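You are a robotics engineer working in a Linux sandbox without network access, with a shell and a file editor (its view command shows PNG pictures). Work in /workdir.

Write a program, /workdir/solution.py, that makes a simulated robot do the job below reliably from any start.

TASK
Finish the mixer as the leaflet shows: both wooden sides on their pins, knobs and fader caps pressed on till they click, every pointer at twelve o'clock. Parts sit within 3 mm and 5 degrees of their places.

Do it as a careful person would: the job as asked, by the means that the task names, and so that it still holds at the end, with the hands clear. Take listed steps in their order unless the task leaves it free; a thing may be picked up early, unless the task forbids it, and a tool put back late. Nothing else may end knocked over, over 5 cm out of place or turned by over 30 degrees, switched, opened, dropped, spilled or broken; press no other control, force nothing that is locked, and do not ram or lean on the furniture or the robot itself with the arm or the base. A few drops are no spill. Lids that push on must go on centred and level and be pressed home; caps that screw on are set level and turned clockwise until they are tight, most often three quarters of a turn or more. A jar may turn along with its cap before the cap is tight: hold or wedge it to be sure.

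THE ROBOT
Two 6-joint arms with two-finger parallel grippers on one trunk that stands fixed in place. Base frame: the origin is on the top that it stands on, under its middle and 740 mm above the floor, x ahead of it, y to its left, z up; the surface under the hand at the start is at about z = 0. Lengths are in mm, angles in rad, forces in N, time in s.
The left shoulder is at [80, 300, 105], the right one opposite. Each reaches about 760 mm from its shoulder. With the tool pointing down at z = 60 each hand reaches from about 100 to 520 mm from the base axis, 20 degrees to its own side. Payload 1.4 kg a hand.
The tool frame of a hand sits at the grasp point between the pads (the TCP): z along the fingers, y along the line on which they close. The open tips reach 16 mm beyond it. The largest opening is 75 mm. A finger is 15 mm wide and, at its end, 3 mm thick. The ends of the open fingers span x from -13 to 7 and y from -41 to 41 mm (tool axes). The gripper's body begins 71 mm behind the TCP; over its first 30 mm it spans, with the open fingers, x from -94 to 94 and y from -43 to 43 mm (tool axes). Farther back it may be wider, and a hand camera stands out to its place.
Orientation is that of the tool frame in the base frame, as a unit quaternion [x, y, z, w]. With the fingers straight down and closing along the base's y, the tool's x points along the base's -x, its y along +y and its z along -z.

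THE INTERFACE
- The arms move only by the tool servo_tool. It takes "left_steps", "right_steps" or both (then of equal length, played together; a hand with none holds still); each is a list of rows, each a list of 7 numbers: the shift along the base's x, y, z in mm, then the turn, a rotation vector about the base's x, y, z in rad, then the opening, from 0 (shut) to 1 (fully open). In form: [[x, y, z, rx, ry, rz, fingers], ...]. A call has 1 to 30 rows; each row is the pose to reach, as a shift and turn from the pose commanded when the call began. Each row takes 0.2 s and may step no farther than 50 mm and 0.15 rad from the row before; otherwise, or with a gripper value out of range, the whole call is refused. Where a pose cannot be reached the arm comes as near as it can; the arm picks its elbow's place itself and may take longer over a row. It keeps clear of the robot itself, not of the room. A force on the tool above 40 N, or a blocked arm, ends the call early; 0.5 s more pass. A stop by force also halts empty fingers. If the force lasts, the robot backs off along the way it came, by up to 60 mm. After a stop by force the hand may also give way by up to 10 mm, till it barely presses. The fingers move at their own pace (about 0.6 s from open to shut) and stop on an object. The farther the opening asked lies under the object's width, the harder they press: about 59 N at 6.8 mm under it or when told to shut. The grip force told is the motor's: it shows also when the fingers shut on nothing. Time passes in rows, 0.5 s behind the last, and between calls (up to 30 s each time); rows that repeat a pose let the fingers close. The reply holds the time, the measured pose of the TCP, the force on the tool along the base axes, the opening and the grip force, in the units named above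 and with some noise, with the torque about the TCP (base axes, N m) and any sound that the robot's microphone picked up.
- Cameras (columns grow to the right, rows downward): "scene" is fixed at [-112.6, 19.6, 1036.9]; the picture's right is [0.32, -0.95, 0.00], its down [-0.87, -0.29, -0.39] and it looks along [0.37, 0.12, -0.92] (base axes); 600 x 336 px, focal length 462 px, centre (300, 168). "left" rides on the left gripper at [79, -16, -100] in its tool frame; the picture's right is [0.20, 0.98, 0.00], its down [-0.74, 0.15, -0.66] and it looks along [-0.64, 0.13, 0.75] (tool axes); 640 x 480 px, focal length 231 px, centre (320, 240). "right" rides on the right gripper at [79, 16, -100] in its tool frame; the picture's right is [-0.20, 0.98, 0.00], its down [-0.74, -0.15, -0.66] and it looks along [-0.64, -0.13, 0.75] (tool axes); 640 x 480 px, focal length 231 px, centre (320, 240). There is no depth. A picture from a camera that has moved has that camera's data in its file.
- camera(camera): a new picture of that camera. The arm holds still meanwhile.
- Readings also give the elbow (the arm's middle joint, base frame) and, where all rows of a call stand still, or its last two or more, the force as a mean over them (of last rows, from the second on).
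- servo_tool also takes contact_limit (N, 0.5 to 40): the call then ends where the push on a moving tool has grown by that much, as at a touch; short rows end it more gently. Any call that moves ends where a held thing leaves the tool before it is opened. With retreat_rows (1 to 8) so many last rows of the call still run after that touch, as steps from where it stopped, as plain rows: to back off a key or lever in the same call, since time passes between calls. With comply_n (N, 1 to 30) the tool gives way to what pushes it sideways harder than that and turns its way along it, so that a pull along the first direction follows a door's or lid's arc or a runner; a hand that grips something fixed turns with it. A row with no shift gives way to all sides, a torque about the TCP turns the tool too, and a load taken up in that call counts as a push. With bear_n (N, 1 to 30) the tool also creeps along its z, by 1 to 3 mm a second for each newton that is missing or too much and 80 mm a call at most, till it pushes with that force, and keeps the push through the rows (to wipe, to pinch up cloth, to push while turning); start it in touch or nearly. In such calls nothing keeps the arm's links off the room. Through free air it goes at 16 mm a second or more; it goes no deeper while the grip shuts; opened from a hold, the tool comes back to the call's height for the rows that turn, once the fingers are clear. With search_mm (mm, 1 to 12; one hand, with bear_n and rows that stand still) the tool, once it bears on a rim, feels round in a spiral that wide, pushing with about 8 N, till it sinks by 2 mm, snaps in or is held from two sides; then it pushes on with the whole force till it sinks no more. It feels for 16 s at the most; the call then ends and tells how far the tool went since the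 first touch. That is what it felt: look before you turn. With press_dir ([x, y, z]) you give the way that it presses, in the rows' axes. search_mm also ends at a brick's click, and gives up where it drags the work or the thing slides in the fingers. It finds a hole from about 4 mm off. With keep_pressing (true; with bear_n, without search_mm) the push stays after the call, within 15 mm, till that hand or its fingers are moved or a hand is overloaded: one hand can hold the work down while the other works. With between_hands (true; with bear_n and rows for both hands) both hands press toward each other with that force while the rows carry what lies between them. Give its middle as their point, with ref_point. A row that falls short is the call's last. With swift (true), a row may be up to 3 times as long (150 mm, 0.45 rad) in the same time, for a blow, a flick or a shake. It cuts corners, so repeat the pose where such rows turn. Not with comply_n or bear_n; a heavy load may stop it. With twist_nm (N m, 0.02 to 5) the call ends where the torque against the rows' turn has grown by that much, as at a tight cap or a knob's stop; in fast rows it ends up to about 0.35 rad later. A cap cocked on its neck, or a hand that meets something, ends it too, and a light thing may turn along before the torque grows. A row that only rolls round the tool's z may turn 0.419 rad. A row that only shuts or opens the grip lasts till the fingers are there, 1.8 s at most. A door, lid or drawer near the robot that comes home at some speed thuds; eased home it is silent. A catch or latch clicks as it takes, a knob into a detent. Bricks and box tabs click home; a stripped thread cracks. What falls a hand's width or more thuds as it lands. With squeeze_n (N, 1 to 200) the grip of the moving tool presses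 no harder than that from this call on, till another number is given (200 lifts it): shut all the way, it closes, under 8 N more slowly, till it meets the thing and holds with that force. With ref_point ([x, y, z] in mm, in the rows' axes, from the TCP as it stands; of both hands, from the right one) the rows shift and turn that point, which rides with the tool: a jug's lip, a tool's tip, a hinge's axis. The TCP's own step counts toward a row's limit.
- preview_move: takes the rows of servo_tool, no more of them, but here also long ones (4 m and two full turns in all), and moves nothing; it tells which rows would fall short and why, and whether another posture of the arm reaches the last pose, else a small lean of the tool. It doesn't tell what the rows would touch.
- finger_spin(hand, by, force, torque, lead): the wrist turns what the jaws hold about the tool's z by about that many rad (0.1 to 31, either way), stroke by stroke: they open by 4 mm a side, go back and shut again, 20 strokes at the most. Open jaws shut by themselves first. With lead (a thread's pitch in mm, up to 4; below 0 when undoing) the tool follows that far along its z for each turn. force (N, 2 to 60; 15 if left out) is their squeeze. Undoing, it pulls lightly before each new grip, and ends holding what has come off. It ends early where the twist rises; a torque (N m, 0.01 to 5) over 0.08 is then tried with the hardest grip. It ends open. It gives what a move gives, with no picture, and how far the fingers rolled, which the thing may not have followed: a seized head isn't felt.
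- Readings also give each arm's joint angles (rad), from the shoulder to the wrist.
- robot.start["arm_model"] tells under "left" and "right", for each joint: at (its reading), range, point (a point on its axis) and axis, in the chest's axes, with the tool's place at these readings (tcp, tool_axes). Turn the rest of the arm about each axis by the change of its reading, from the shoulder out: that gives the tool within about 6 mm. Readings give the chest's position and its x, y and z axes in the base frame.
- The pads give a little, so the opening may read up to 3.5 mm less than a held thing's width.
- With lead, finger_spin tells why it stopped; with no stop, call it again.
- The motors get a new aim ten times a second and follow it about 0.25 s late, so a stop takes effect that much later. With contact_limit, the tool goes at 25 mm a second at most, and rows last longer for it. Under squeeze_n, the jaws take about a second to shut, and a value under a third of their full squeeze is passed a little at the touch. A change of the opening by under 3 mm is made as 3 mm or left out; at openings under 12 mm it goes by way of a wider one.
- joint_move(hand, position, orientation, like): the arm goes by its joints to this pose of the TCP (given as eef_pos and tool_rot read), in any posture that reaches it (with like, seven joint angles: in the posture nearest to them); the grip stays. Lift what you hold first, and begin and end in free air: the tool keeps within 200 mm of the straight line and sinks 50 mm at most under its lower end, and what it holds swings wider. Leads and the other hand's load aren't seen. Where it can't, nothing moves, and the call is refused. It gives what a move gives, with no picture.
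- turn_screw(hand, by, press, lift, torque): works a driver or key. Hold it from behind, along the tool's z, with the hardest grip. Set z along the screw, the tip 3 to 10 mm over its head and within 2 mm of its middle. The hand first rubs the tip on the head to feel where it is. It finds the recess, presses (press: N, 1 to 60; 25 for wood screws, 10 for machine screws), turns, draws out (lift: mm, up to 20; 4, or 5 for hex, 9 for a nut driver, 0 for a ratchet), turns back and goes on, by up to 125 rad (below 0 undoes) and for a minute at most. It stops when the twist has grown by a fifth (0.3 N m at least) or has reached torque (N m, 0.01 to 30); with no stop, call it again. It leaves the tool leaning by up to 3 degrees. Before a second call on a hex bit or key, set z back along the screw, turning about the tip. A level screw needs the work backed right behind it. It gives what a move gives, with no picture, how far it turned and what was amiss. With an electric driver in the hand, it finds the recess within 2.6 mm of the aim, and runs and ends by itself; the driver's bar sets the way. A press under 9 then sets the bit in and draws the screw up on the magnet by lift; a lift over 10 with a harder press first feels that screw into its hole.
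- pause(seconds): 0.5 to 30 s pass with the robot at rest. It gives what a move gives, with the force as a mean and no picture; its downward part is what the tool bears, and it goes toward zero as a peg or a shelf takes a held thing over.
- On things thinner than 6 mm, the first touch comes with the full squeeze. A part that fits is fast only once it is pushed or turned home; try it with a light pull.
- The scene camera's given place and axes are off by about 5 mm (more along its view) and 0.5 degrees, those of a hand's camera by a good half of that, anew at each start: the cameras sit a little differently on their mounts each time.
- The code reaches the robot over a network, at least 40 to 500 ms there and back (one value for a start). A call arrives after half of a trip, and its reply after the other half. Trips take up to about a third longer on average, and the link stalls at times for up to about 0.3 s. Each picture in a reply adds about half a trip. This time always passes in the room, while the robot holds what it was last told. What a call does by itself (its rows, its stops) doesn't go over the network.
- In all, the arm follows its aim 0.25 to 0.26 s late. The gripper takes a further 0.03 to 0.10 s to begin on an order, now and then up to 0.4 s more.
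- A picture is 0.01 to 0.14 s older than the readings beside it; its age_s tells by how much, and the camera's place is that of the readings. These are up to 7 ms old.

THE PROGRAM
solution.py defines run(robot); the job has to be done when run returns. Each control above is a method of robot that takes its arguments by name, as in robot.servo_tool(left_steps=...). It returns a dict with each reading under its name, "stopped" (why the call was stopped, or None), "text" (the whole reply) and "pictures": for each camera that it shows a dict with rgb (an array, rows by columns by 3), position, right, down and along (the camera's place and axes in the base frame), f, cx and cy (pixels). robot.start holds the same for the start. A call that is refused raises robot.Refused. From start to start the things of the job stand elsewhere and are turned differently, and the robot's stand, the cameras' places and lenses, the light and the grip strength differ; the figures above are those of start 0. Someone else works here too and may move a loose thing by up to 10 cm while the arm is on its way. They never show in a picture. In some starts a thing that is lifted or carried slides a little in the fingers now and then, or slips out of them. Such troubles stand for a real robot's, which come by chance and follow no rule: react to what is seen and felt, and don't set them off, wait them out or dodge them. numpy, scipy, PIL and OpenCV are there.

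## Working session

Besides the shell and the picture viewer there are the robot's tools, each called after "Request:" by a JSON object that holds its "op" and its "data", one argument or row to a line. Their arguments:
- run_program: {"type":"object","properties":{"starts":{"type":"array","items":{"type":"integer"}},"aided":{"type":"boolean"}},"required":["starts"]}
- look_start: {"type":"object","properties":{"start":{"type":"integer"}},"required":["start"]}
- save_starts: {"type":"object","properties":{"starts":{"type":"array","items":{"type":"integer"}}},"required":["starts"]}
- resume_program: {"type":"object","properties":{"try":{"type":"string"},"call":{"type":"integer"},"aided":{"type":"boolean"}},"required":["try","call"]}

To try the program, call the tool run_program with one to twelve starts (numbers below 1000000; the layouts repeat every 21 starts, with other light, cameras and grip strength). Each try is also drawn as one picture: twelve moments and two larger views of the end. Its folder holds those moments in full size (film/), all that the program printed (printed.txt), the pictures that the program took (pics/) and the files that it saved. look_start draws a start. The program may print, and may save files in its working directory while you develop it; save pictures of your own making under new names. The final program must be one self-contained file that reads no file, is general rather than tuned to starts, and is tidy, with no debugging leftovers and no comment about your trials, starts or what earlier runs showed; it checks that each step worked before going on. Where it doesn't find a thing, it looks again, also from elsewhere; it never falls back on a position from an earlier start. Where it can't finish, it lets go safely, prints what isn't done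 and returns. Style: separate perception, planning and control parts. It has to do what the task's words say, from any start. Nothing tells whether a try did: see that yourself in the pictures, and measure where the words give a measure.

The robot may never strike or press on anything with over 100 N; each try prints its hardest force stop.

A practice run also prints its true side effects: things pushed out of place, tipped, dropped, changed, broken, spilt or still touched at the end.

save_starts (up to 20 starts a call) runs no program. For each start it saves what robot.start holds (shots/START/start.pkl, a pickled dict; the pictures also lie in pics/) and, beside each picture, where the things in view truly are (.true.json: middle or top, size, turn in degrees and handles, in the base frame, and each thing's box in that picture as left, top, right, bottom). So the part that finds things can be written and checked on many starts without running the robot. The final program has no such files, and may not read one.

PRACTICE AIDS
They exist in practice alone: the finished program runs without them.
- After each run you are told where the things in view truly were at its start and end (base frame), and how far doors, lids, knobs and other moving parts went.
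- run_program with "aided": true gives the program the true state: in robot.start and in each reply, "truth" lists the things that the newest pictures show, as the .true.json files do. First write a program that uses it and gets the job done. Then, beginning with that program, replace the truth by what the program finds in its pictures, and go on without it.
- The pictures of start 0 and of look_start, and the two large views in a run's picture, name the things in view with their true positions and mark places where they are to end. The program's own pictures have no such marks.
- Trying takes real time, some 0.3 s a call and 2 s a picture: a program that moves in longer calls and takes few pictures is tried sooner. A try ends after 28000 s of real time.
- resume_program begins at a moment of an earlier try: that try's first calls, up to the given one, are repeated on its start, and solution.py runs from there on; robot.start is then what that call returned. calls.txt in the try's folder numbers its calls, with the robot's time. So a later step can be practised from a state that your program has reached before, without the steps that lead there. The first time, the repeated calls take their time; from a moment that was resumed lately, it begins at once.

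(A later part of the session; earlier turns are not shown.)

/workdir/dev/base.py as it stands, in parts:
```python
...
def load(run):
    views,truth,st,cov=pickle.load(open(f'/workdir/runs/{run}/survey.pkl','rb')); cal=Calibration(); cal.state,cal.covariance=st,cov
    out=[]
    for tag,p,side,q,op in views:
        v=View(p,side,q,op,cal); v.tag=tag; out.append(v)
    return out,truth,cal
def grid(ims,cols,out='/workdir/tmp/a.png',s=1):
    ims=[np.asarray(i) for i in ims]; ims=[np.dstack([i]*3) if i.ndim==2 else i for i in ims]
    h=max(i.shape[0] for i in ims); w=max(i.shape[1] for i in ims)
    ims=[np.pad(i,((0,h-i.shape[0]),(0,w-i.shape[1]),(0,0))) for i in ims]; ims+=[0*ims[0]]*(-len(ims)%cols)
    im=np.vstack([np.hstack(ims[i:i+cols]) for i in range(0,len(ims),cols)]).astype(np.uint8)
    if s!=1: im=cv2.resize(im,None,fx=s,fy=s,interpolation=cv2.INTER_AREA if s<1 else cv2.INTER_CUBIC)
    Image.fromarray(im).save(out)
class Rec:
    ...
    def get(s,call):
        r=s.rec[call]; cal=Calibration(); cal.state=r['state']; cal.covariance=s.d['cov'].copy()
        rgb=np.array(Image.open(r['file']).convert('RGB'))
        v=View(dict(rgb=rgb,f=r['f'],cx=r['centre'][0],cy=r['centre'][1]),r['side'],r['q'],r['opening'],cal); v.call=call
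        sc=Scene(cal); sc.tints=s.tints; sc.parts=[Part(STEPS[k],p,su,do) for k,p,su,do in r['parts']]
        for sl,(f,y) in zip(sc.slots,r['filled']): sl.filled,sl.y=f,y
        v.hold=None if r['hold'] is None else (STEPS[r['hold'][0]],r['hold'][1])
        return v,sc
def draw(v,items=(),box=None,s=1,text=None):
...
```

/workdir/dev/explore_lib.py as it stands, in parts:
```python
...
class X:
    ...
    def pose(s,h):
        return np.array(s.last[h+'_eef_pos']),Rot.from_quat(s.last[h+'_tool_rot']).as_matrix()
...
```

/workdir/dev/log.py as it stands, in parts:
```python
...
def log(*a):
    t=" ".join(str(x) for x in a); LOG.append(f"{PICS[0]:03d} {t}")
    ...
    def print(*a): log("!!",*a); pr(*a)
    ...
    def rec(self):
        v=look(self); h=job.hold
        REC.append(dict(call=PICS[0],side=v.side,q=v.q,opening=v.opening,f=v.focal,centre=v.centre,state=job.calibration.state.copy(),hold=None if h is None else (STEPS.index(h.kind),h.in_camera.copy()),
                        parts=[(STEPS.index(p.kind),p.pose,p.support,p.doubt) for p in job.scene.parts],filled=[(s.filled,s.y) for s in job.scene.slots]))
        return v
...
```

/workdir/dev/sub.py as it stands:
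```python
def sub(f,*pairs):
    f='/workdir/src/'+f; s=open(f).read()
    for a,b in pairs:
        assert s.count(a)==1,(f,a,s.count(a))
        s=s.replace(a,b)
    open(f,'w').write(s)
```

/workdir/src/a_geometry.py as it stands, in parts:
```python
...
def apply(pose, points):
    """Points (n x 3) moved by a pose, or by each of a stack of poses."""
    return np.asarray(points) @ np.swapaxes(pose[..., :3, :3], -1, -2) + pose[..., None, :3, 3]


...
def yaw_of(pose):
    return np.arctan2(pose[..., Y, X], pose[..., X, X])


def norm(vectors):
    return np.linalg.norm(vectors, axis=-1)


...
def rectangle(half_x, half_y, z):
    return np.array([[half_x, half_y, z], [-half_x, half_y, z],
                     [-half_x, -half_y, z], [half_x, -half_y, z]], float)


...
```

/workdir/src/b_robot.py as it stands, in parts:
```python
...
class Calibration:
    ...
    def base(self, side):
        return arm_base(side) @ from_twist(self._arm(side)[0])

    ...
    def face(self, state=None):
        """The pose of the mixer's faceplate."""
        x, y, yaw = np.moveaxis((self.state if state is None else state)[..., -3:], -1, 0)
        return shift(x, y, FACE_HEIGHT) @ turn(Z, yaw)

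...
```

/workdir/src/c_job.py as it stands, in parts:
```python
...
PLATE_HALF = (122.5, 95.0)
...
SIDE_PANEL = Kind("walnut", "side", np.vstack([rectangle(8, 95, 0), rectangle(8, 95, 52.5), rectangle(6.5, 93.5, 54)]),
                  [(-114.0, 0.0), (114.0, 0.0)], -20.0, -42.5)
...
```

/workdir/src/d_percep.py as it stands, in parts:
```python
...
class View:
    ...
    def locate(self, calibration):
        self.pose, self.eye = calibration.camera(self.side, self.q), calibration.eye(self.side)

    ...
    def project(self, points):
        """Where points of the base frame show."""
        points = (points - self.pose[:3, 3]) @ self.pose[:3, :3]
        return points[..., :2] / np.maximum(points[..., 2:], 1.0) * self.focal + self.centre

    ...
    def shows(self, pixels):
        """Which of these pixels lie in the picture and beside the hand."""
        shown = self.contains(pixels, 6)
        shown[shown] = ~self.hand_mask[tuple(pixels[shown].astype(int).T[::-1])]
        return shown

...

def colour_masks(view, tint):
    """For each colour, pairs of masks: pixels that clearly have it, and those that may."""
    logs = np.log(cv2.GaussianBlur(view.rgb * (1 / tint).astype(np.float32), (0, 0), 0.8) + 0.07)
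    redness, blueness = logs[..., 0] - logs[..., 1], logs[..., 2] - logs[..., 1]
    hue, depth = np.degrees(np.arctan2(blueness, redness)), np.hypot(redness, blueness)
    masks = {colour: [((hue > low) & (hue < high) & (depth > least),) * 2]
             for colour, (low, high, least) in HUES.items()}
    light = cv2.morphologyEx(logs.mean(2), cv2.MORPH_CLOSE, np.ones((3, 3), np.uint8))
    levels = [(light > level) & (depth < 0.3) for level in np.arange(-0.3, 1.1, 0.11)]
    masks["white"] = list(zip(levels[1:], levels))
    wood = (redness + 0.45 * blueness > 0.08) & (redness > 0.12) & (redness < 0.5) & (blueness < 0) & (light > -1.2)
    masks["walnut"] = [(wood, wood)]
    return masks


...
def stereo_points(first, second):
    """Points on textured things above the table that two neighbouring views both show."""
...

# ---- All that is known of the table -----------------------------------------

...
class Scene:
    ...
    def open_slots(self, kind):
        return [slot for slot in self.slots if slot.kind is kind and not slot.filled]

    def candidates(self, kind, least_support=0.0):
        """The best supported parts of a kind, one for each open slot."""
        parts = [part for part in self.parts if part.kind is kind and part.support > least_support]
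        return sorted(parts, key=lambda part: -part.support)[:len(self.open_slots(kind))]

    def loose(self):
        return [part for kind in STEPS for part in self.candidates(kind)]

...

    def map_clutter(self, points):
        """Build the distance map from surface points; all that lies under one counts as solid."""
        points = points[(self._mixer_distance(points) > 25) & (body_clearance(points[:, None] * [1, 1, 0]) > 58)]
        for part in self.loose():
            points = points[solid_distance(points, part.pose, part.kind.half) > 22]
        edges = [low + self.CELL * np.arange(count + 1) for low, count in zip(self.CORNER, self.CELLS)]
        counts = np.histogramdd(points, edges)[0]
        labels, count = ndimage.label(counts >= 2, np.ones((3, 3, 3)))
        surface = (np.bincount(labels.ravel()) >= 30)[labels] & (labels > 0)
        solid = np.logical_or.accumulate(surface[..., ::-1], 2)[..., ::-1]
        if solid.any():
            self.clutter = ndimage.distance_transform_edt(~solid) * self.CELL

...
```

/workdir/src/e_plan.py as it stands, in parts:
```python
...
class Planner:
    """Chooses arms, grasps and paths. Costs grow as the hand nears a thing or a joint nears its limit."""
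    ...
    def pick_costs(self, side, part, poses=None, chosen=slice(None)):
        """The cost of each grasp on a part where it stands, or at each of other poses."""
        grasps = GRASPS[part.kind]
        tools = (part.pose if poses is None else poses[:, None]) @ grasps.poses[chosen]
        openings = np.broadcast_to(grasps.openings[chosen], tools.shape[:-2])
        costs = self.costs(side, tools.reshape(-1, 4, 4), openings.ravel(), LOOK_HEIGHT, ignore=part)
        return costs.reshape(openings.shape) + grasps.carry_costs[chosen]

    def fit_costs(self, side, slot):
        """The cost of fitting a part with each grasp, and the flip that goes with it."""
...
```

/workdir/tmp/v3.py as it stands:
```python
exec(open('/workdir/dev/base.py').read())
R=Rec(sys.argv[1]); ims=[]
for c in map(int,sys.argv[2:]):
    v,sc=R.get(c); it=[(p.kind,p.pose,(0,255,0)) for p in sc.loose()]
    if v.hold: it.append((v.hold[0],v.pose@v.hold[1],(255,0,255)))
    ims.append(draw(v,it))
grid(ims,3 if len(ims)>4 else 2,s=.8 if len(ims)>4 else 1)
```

View /workdir/tmp/a.png

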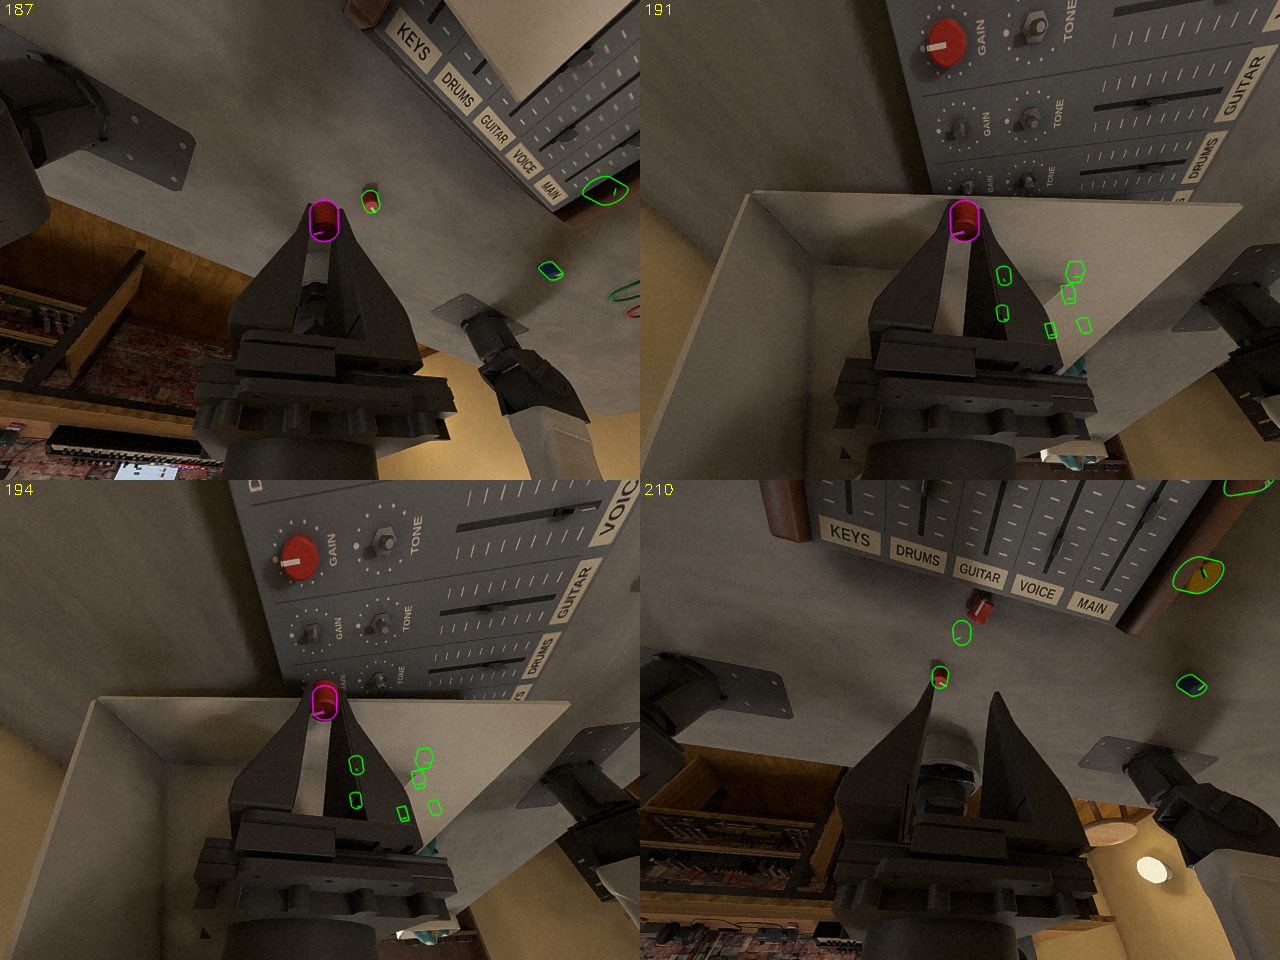

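```bash
cd /workdir; python3 -c "
import pickle; d=pickle.load(open('runs/019_start1/rec.pkl','rb')); print([r['call'] for r in d['rec'] if 110<r['call']<185])"; python3 tmp/v3.py 019_start1 153 161 168 174 179 183; ls runs/019_start1/film
```

```text
[115, 120, 124, 134, 138, 142, 145, 153, 157, 161, 165, 168, 174, 179, 183]
00_0s.png
01_68s.png
02_140s.png
03_230s.png
04_365s.png
05_565s.png
06_916s.png
07_1132s.png
08_1394s.png
09_1717s.png
10_2118s.png
11_2495s.png
```

View /workdir/runs/019_start1/film.png

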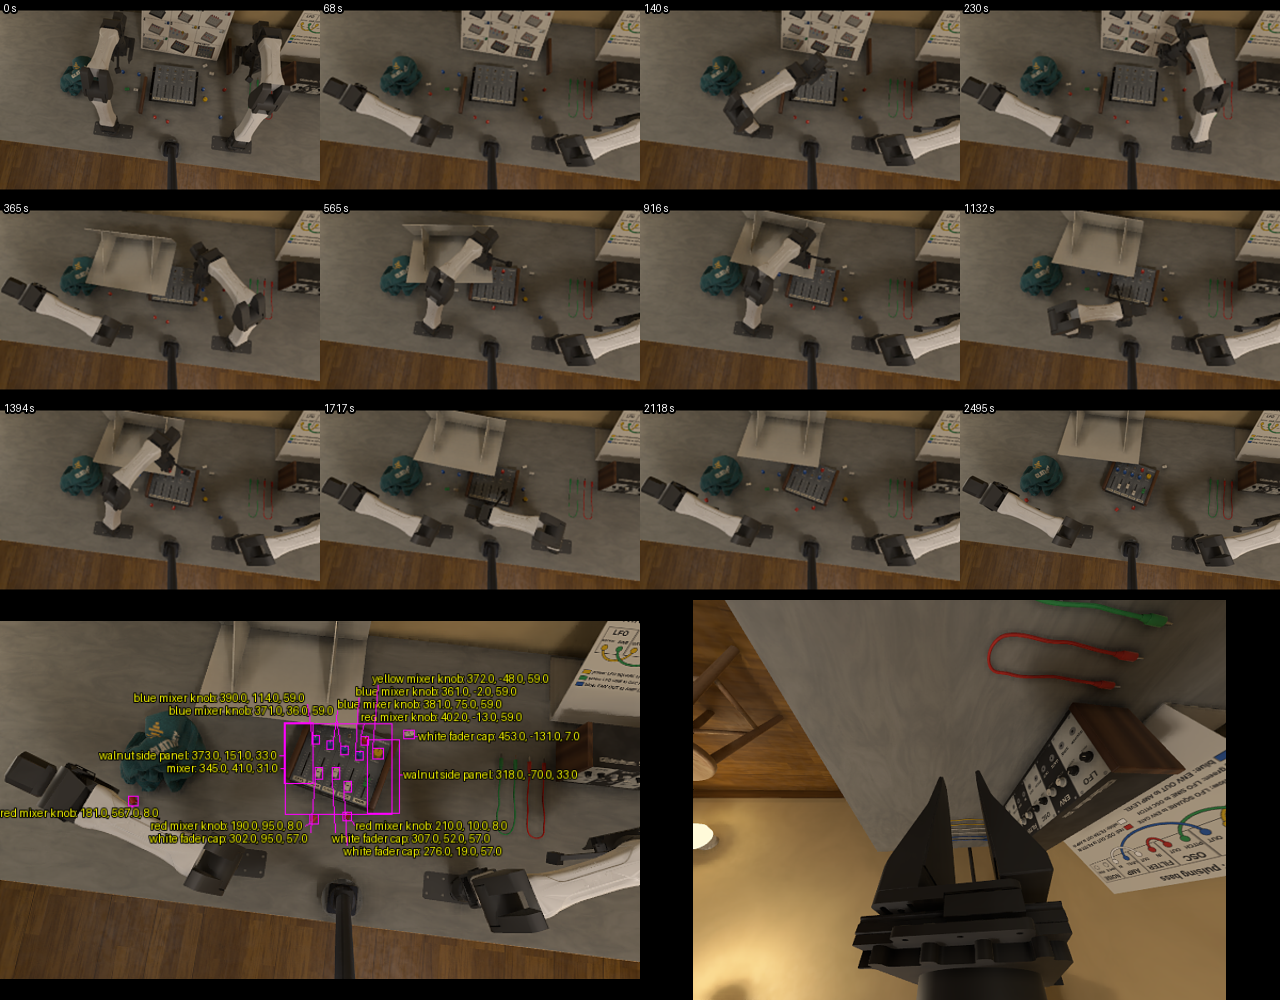

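```bash
cd /workdir; cat > tmp/r1.py <<'E'
exec(open('/workdir/dev/base.py').read())
def setup(run,call):
    R=Rec(run); call=max(k for k in R.rec if k<=call); v,sc=R.get(call)
    solid=np.unpackbits(R.d['clutter']).reshape(sc.CELLS)>0; sc.clutter=ndimage.distance_transform_edt(~solid)*sc.CELL
    pl=Planner(sc); pl.sides=R.d['sides']; return R,v,sc,pl
def top(sc,paths=()):
    h=(sc.clutter==0).sum(2)*8; im=cv2.applyColorMap(np.clip(h*255/280,0,255).astype(np.uint8).T[::-1],cv2.COLORMAP_TURBO)[...,::-1]; im=cv2.resize(im,None,fx=5,fy=5,interpolation=cv2.INTER_NEAREST)
    px=lambda p:(((np.array(p)[...,:2]-sc.CORNER[:2])/8*5)*[1,-1]+[0,1200]).astype(np.int32)
    cv2.polylines(im,[px(apply(sc.calibration.face(),rectangle(*PLATE_HALF,0)))],True,(255,255,255))
    for p in sc.loose(): cv2.polylines(im,[px(apply(p.pose,rectangle(*p.kind.half[:2],0)))],True,(255,255,0))
    for s in (1,-1): cv2.circle(im,tuple(map(int,px([60,300*s]))),30,(255,255,255))
    for P in paths: cv2.polylines(im,[px(P)],False,(255,0,255))
    return im[150:1050]
E
cat > tmp/r2.py <<'E'
exec(open('/workdir/tmp/r1.py').read())
R,v,sc,pl=setup('019_start1',124)
ims=[draw(R.get(c)[0]) for c in (120,124,134,138)]
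grid([np.vstack(ims[:2]),np.vstack(ims[2:]),top(sc)],3,s=.75)
E
python3 tmp/r2.py; sed -n '/^124/,/^132/p' runs/019_start1/log.txt | cut -c1-120; sed -n 116,132p runs/019_start1/calls.txt | tr '\n' ';'
```

```text
124   recognise [0.8 0.8 0.8 0.8 0.8]
124   close 1 [ 0.   0.  -0.1  0.4  0.9 -0.5]
125   down [ 0.1 -0.7  0.  -3.2 -0.3 -2.2] h 2.8
126   grip 15.0
130   put down [180. -20.] 0.8
132 walnut side R at [180. -20.] pitch 0 open 34 cost 0.1 slot 114  321.2
116 285.5 s servo_tool;117 288.8 s servo_tool;118 290.2 s servo_tool;119 295.4 s servo_tool;120 295.6 s camera;121 297.9 s servo_tool;122 298.1 s preview_move;123 301.8 s servo_tool;124 302.1 s camera;125 305.7 s servo_tool;126 307.0 s servo_tool;127 308.4 s servo_tool;128 310.2 s servo_tool;129 315.3 s servo_tool;130 318.6 s servo_tool;131 320.0 s servo_tool;132 321.2 s servo_tool;
```

View /workdir/tmp/a.png

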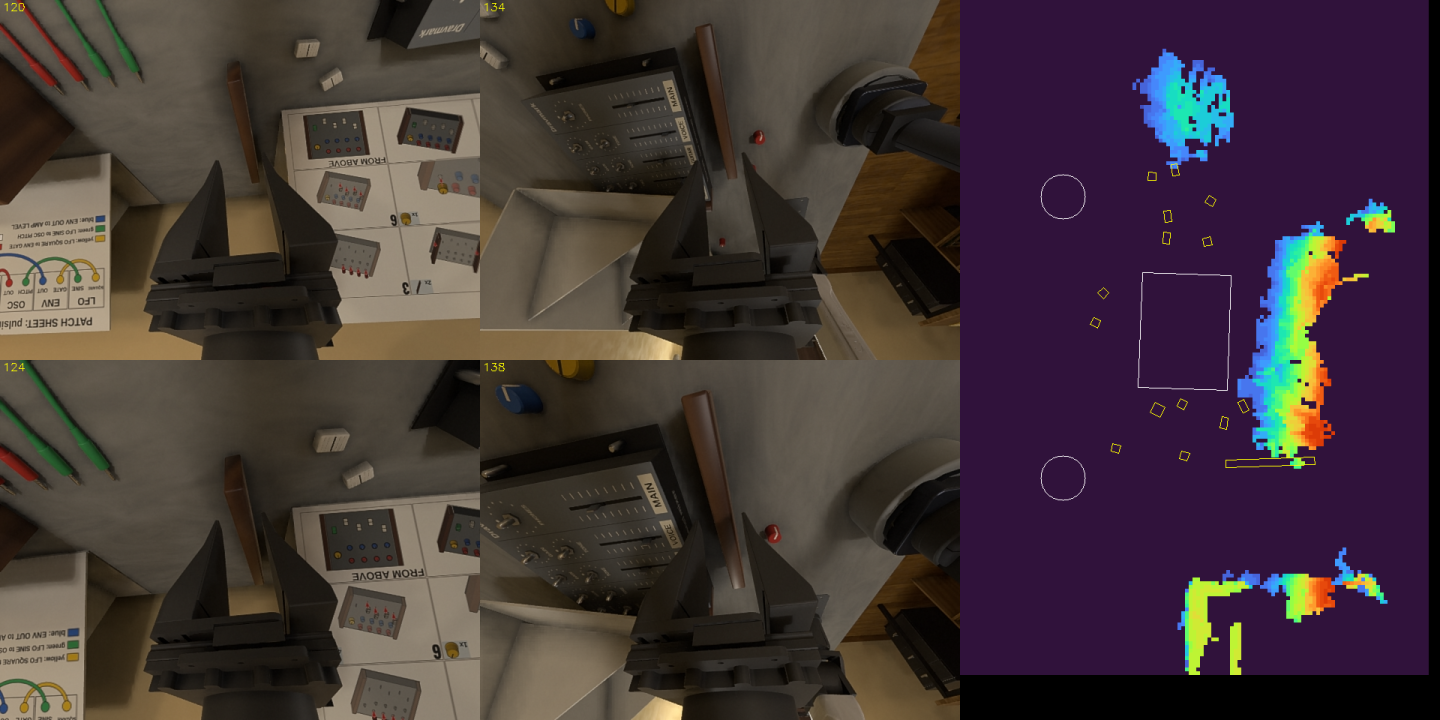

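```bash
cd /workdir; cat > tmp/w3.py <<'E'
exec(open('/workdir/dev/base.py').read())
ims=[]
for run,c in (('019_start13',128),('019_start1',102),('019_start1',105),('019_start9',101),('019_start9',106),('019_start9',109)):
    R=Rec(run); c=min(R.rec,key=lambda k:abs(k-c)); v,sc=R.get(c)
    if v.hold: pose=v.pose@v.hold[1]
    else:
        tip=apply(v.tool,[[0,0,16]])[0]; pose=min([p for p in sc.loose() if p.kind is SIDE_PANEL],key=lambda p:norm(p.pose[:2,3]-tip[:2])).pose
    im=draw(v,[(SIDE_PANEL,pose,(0,255,0))],s=3); x=int(v.project(apply(v.tool,[[0,0,0]]))[0,0]*3)
    im=(255*(im/255.)**.6).astype(np.uint8)[0:900,x-150:x+150].copy(); cv2.putText(im,f'{c} {bool(v.hold)}',(3,14),0,.5,(255,255,0)); ims.append(im)
grid(ims,6,s=.85)
E
python3 tmp/w3.py
```

```text
(no output)
```

View /workdir/tmp/a.png

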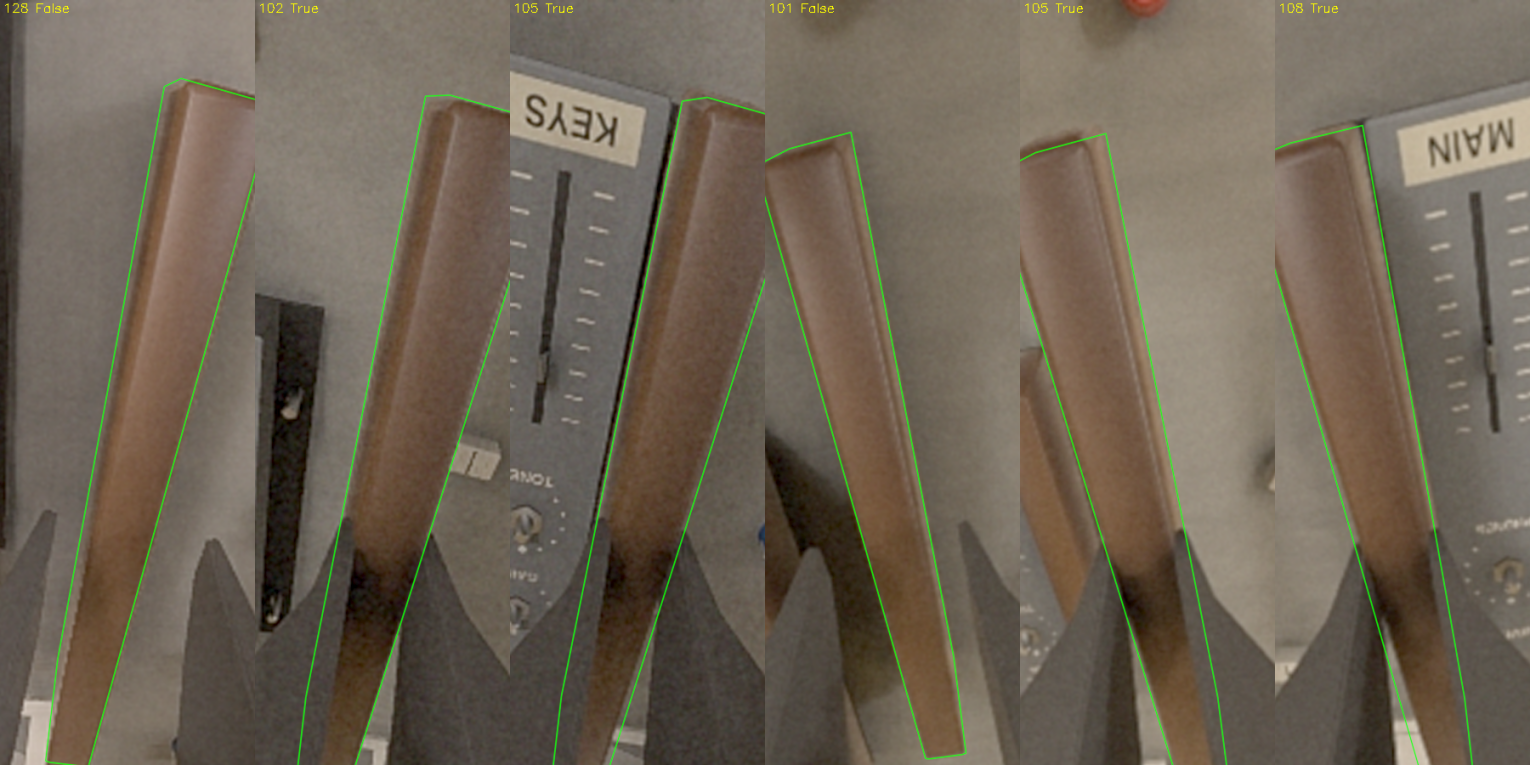

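```bash
cd /workdir; sed -n '/^090 wal/,/^120 wal/p' runs/019_start13/log.txt | grep -v "recog\|face" | cut -c1-130; cat > tmp/r3.py <<'E'
exec(open('/workdir/tmp/r1.py').read())
T=[]
for run,c in (('019_start5',112),('019_start16',159)):
    R,v,sc,pl=setup(run,c+3); T.append(top(sc))
    for p in sc.candidates(SIDE_PANEL):
        print(run,p.pose[:3,3],np.degrees(yaw_of(p.pose)),p.support,[round(pl.pick_costs(s,p).min(),1) for s in (1,-1)],[round(pl.fit_costs(s,sc.open_slots(SIDE_PANEL)[0])[0].min(),1) for s in (1,-1)])
R,v,sc,pl=setup('019_start0',526); T.append(top(sc))
for p in sc.parts:
    if p.kind.colour=='white' and p.support>.3: print(p.pose[:2,3],round(p.support,1),round(p.doubt),[round(pl.pick_costs(s,p).min(),1) for s in (1,-1)])
R=Rec('019_start13'); print([c for c in R.rec if 90<c<121])
ims=[]
for c in [c for c in R.rec if 90<c<121][1:7]:
    v,sc=R.get(c); ims.append(draw(v,[(v.hold[0],v.pose@v.hold[1],(255,0,255))] if v.hold else [])[:300,160:480])
grid([t[100:800] for t in T]+[np.vstack([np.hstack(ims[i:i+2]) for i in (0,2,4)])],4,s=.65)
E
python3 tmp/r3.py
```

```text
090 walnut side R at [ 298. -175.] pitch 0 open 34 cost 0.1 slot 114  202.0
093   hover [ 0.   0.  -0.8  0.5 -2.8 -0.3]
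093   -> R at [ 296. -176.] pitch 0 open 34 cost 0.1 slot 114 
097   close 1 [ 0.   0.   0.1  0.9 -0.9  0. ]
098   down [-0.2 -0.1 -0.1 -0.5  0.2 -1.8] h 1.8
099   grip 15.3
101   hold [0.4] [ 0.3  0.   0.  -0.6  0.2 -1. ]
104   hold [0.9 0.9 0.9] [ 1.2  0.   0.3  0.3  1.  -1.1]
104   lined up [ 0.2 -1.2 -0.4 -1.2 -0.2  2.9]
106   engage (0, 0) -0.5 [-1.1  0.3]
108   hold [0.8 0.8 0.9] [ 0.2  0.  -0.1  0.1  0.2 -0.6]
108   lined up [ 0.  -0.3  0.1 -0.8 -0.3  0.6]
110   engage (0, 0) -0.6 [ 0.2 -0.5]
112   hold [0.8 0.8 0.8] [-0.2  0.  -0.1  0.1 -0.1 -0.3]
112   lined up [ 0.1  0.1 -0.1  1.  -0.5  0.4]
114   engage (1.2, 0) -1.0 [-0.5  0.5]
116   hold [0.8 0.8 0.8] [-0.1  0.   0.   0.1 -0.1 -0.4]
116   lined up [ 0.   0.   0.  -0.4  0.9  0.8]
118   heard None stopped stopped in row 12 (right hand): the held thing left the tool; the commanded pose is now the measured one
118   text [0.59, 0.21, 1.74, 1.23, 0.01, -0.45] 0.0 right joints allow a turn about the tool's z of: [1.571, -2.618] | stopped in
118 !! walnut side: stopped in row 12 (right hand): the held thing left the tool; the commanded pose is now the measured one
118   lost it [ 278. -124.   90.]
120 walnut side L at [327. 154.] pitch 0 open 34 cost 0.6 slot -114  275.9
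019_start5 [ 471.18 -631.      0.  ] -105.84739346683514 0.43401965718883734 [np.float64(inf), np.float64(inf)] [np.float64(5.5), np.float64(2.7)]
019_start16 [600.38 289.78  -0.39] -91.21828766821433 2.0904929184519934 [np.float64(inf), np.float64(inf)] [np.float64(0.0), np.float64(1.4)]
[339.95 612.06] 0.6 623 [np.float64(inf), np.float64(inf)]
[364.82 602.14] 0.9 463 [np.float64(inf), np.float64(inf)]
[410.01 629.75] 0.7 749 [np.float64(inf), np.float64(inf)]
[192.78 433.3 ] 4 262 [np.float64(inf), np.float64(inf)]
[429.83 584.41] 0.5 481 [np.float64(inf), np.float64(inf)]
[ 475.82 -762.91] 0.3 628 [np.float64(inf), np.float64(inf)]
[ 445.29 -621.07] 0.4 544 [np.float64(inf), np.float64(inf)]
[ 400.94 -519.45] 0.5 496 [np.float64(inf), np.float64(inf)]
[528.74 -99.93] 1.4 297 [np.float64(inf), np.float64(inf)]
[487.56 215.29] 0.3 631 [np.float64(inf), np.float64(inf)]
[  38.78 -359.63] 0.3 616 [np.float64(inf), np.float64(inf)]
[ 364.06 -299.45] 1.5 285 [np.float64(inf), np.float64(0.0)]
[527.89 -66.57] 0.8 394 [np.float64(inf), np.float64(inf)]
[93, 97, 101, 104, 108, 112, 116, 119]
```

View /workdir/tmp/a.png

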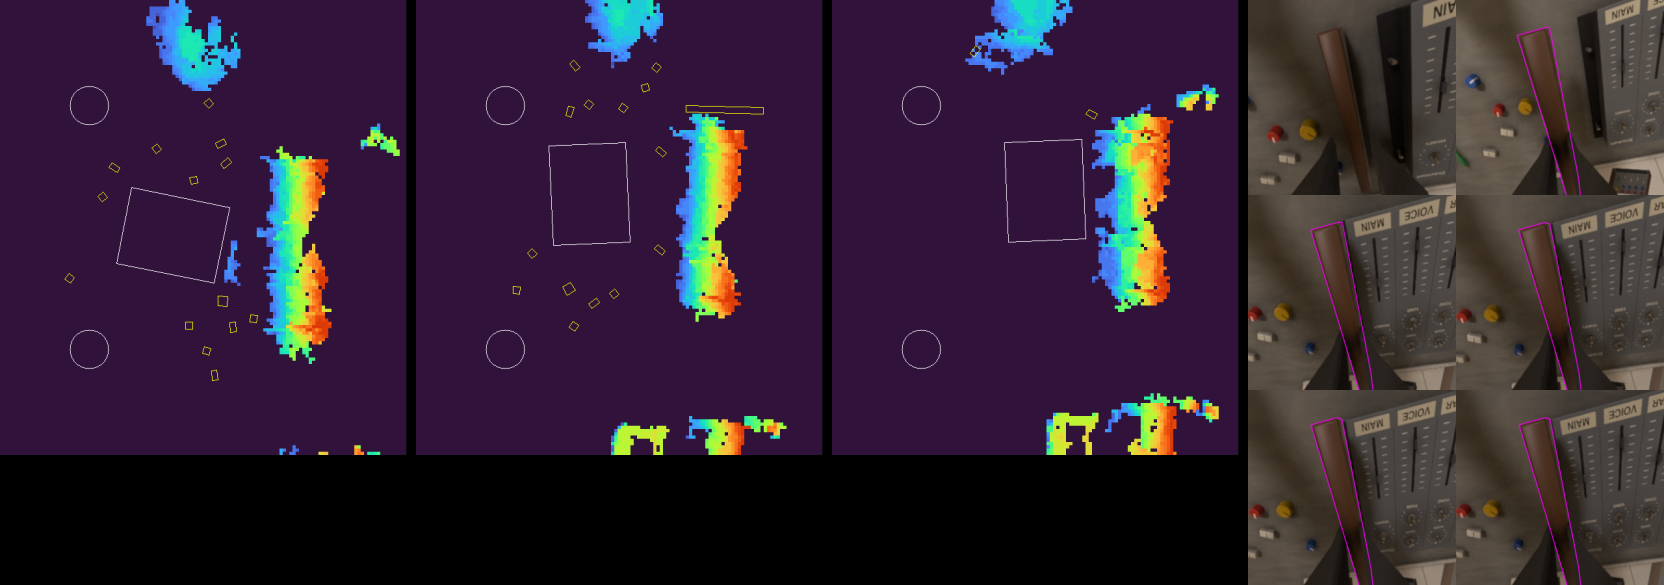

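```bash
cd /workdir; cat > dev/stats.py <<'E'
import sys,re,glob,numpy as np
np.set_printoptions(precision=1,suppress=True,linewidth=170)
def parse(pats):
    D=[]
    for a in pats:
      for f in sorted(glob.glob(f'/workdir/runs/{a}/log.txt')):
        cur=None
        for l in open(f):
            w=l.split(); v=[float(x) for x in re.findall(r'-?\d+\.?\d*',l[l.rfind('['):])] if '[' in l else []
            if len(w)<2: continue
            if ' at [' in l and w[1]!='->': cur=dict(run=f.split('/')[3],call=int(w[0]),kind=w[1],holds=[],eng=[],lined=[],face=[])
            if cur is None: continue
            if w[1]=='->': cur['arm']=w[2]; cur['pitch']=float(w[w.index('pitch')+1]); cur['open']=float(w[w.index('open')+1])
            if w[1]=='hover': cur['hover']=v
            if w[1]=='close': cur['close']=v
            if w[1]=='hold': cur['holds'].append(v)
            if w[1]=='lined': cur['lined'].append(v)
            if w[1]=='engage': cur['eng'].append((eval(l[l.index('('):l.index(')')+1]),float(l[l.index(')')+1:].split()[0]),v))
            if w[1]=='press': cur['press']=[float(x) for x in re.findall(r'-?\d+\.?\d*',l[l.index('['):])]
            if w[1]=='eased': cur['eased']=v
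            if w[1]=='check' and 'check' not in cur: cur['check']=v; D.append(cur)
    return D
E
cat > tmp/s1.py <<'E'
exec(open('/workdir/dev/stats.py').read())
D=parse(['019_*'])
K=[d for d in D if d['kind'] in('red','blue','yellow') and abs(d['check'][2])<6 and d['run']!='019_start1']
A=np.array([[d['close'][2],d['holds'][0][2],sum(h[2] for h in d['holds'][1:]),d['eased'][2],1] for d in K]); y=np.array([d['check'][2] for d in K])
c=np.linalg.lstsq(A,y,rcond=None)[0]; print(len(K),A.std(0),y.std().round(2),c.round(2).tolist(),(y-A@c).std().round(2))
for run in sorted({d['run'] for d in D}):
  for arm in 'LR':
    S=[d for d in D if d['run']==run and d['arm']==arm and d['kind']!='walnut']
    print(run[4:],arm,' '.join(f"{d['kind'][0]}{d['pitch']:.0f}{'x'*(len(d['eng'])-1)}({d['eased'][3]+d['eng'][-1][0][0]:.1f},{d['eased'][4]+d['eng'][-1][0][1]:.1f})" for d in S))
E
python3 tmp/s1.py; sed -n '/^305 blue/,/^349/p' runs/019_start0/log.txt | grep "engage\|lined\|hold" | cut -c1-90 | head -26
```

```text
40 [1.3 1.3 0.6 0.3 0. ] 1.31 [-0.08, -0.52, -1.07, 0.44, 0.36] 1.09
start0 L r0(0.3,0.2) r0x(-1.5,-0.5) r12(-0.1,0.1) b0(-1.3,1.2) b0(-0.9,1.2) b0(-0.5,-0.3) y12(-0.7,-0.3) w0(-1.4,-1.0) g0(-0.2,0.3)
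start0 R r-24xxx(-0.9,-0.3) b-12x(-2.2,1.6) w-24(-0.7,-0.3) w12xxxxx(-1.5,-0.4)
start1 L b0x(-1.1,-1.1) b-24(-0.6,-0.3) w0(-1.7,1.1) w0(-0.8,-0.5) g0(-0.9,-0.3)
start1 R r0(0.4,-0.4) b0(-1.1,-1.0) y0(-1.2,0.0) w0xxx(-0.2,-0.5)
start13 L r0(-0.7,-0.1) r0(0.2,-0.6) b0(-1.2,-1.1) b-24(-0.6,0.2) w0(-1.8,-0.4) w12xxxx(0.8,0.0) g12(-0.7,-0.4)
start13 R r0(-1.0,-0.8) r0(-1.7,-0.6) b0(-1.0,0.6) b0(-0.7,0.9) y0(-1.1,0.9) w0(0.1,0.0) w0(0.3,0.7)
start16 L r0(1.4,0.2) r0(0.0,0.6) r-12(-0.7,1.2) b0(-0.6,0.2) b0(-0.7,-0.2) y0(0.3,-0.5) w0(-0.2,-0.2) w0(-1.2,0.7) g12(-0.7,1.0)
start16 R r0(-1.9,1.1) b0(-2.4,1.0) b0(-0.1,0.1) w12(-1.7,-0.5) w0x(0.0,0.4)
start5 L r0(-1.1,-0.1) r12(-0.2,-0.5) b0(-0.5,0.0) b0(-0.8,0.1) w0(-0.8,0.2) w0(-0.8,0.2) g0x(-1.1,-0.4)
start5 R r0(-0.6,0.0) r0(-0.2,0.0) b0(0.2,-0.4) b0(-0.2,-0.1) y0x(-0.7,0.2) w0(-0.8,-0.9) w0(-0.5,0.0)
start9 L 
start9 R r0(0.8,0.8) r0(-1.3,0.4) r0(-1.4,-0.5) r-24(-0.7,0.2) b0(0.0,0.6) b0(-0.5,0.0) b0(0.6,0.0) b0(-0.6,-0.8) y0(-0.3,0.4) w0(-0.4,-0.7) w0(-1.0,-0.4) w12(-0.3,-0.3) w-12(-1.8,-0.3) g0(-0.3,0.3)
317   hold [0.6] [ 0.   0.   1.1  0.6 -0.6  0. ]
320   hold [0.7 0.7 0.7] [ 0.   0.  -0.5  0.   0.   0. ]
320   lined up [ 0.3 -0.2  0.4  0.7 -1.3 -0.6]
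321   engage (0, 0) -1.6 [2.8 2.5]
323   hold [0.8 0.8 0.8] [0.  0.  0.2 0.  0.  0.1]
323   lined up [-0.1  0.  -0.3 -0.4  0.6  1.6]
324   engage (0, 0) 0.4 [3.7 2.4]
326   hold [0.8 0.8 0.9] [ 0.   0.  -0.7  0.   0.   0. ]
326   lined up [-0.3  0.1  0.7  0.   1.6 -1.1]
327   engage (1.2, 0) -0.0 [3.5 0.6]
329   hold [0.9 0.9 0.9] [ 0.   0.  -0.7  0.   0.  -0.1]
329   lined up [-0.3  0.   0.5  0.6 -0.1  0. ]
330   engage (-1.2, 0) 0.6 [4.9 1.1]
332   hold [1. 1. 1.] [ 0.   0.  -0.6  0.   0.   0. ]
332   lined up [ 0.1 -0.1  0.7  0.5 -0.7  0.9]
333   engage (0, 1.2) 0.1 [3.7 1.7]
335   hold [0.9 0.9 0.4] [ 0.   0.  -0.2 -0.1  0.   0.2]
335   lined up [-0.3  0.   0.   0.5  0.5 -0.8]
336   engage (0, -1.2) -0.1 [3.9 2. ]
338   hold [1.  1.  0.2] [0.  0.  0.5 0.  0.  0. ]
338   lined up [ 0.   0.1 -0.6  0.4  0.8  1.2]
339   engage (2.4, 0) -0.1 [3.  0.9]
341   hold [1. 1. 1.] [ 0.   0.  -0.1  0.   0.   0.2]
341   lined up [ 0.1  0.   0.3 -0.7  0.3 -0.3]
342   engage (-2.4, 0) 0.7 [5.8 0.3]
```

```bash
cd /workdir; python3 - <<'E'
exec(open('dev/sub.py').read())
sub('d_percep.py',
('''def colour_masks(view, tint):
    """For each colour, pairs of masks: pixels that clearly have it, and those that may."""
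    logs = np.log(cv2.GaussianBlur(view.rgb * (1 / tint).astype(np.float32), (0, 0), 0.8) + 0.07)
''','''def log_colours(view, tint):
    return np.log(cv2.GaussianBlur(view.rgb * (1 / tint).astype(np.float32), (0, 0), 0.8) + 0.07)


def colour_masks(view, tint):
    """For each colour, pairs of masks: pixels that clearly have it, and those that may."""
    logs = log_colours(view, tint)
'''),
('''# ---- All that is known of the table''','''def seen_through(view, tint, points):
    """Which points have nothing but bare table behind them in this view, so that nothing is there."""
    logs, window = log_colours(view, tint), np.ones((9, 9), np.uint8)
    even = cv2.morphologyEx(logs[..., 1], cv2.MORPH_GRADIENT, window) < 0.16
    bare = even & (np.ptp(logs, axis=2) < 0.16) & (abs(logs[..., 1] + 0.05) < 0.35)
    pixels = view.project(points)
    through = view.shows(pixels) & (points[:, Z] < view.pose[Z, 3] - 0.4 * norm(points - view.pose[:3, 3]))
    through[through] = bare[tuple(pixels[through].astype(int).T[::-1])]
    return through


# ---- All that is known of the table'''),
('''    def map_clutter(self, points):
        """Build the distance map from surface points; all that lies under one counts as solid."""
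''','''    def map_clutter(self, points, views):
        """Build the distance map from surface points; all that lies under one counts as solid."""
        points = points[sum(seen_through(view, self.tints[view.side], points) for view in views) < 2]
'''))
E
cat > tmp/c2.py <<'E'
exec(open('/workdir/tmp/r1.py').read())
def survey_views(run):
    R=Rec(run); calls=sorted(R.rec); n=next(i for i,c in enumerate(calls) if R.rec[c]['parts']); v,sc=R.get(calls[n]); V=[R.get(c)[0] for c in calls[:n]]
    for v in V: v.locate(sc.calibration)
    sw=[V[0:7],V[7:13],V[13:20],V[20:26]]; sw=[s for s in sw if s[0].side in R.d['sides']]
    return R,sc,[v for v in V if v.side in R.d['sides']],sw
if __name__=='__main__':
  T=[];U=[]
  for run in sys.argv[1:]:
    R,sc,V,sw=survey_views(run); P=np.vstack([stereo_points(*p) for s in sw for p in zip(s,s[1:])]); t0=time.time()
    sc.map_clutter(P,[]) if 0 else None
    solid=np.unpackbits(R.d['clutter']).reshape(sc.CELLS)>0; sc.clutter=(~solid)*1.; T.append(top(sc)[:,150:])
    sc.map_clutter(P,V); U.append(top(sc)[:,150:]); pl=Planner(sc); pl.sides=R.d['sides']
    print(run,len(P),round(time.time()-t0,1),[(p.kind.colour,p.pose[:2,3].round().tolist(),c) for p in sc.loose() for c in [round(float(min(pl.pick_costs(s,p).min() for s in pl.sides)),1)] if c>3])
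  grid(T+U,len(T),s=.55)
E
python3 tmp/c2.py 019_start0 019_start1 019_start5 019_start9 019_start13 019_start16
```

```text
019_start0 107691 1.6 [('blue', [478.0, -89.0], 9.2)]
019_start1 106094 1.5 [('white', [447.0, -146.0], inf), ('white', [299.0, 358.0], 8.6)]
019_start5 94015 1.5 [('walnut', [471.0, -631.0], inf), ('blue', [465.0, -226.0], 3.2)]
019_start9 66660 0.8 [('red', [386.0, -927.0], inf)]
019_start13 105094 1.6 []
019_start16 110863 1.6 [('walnut', [583.0, 294.0], 14.9)]
```

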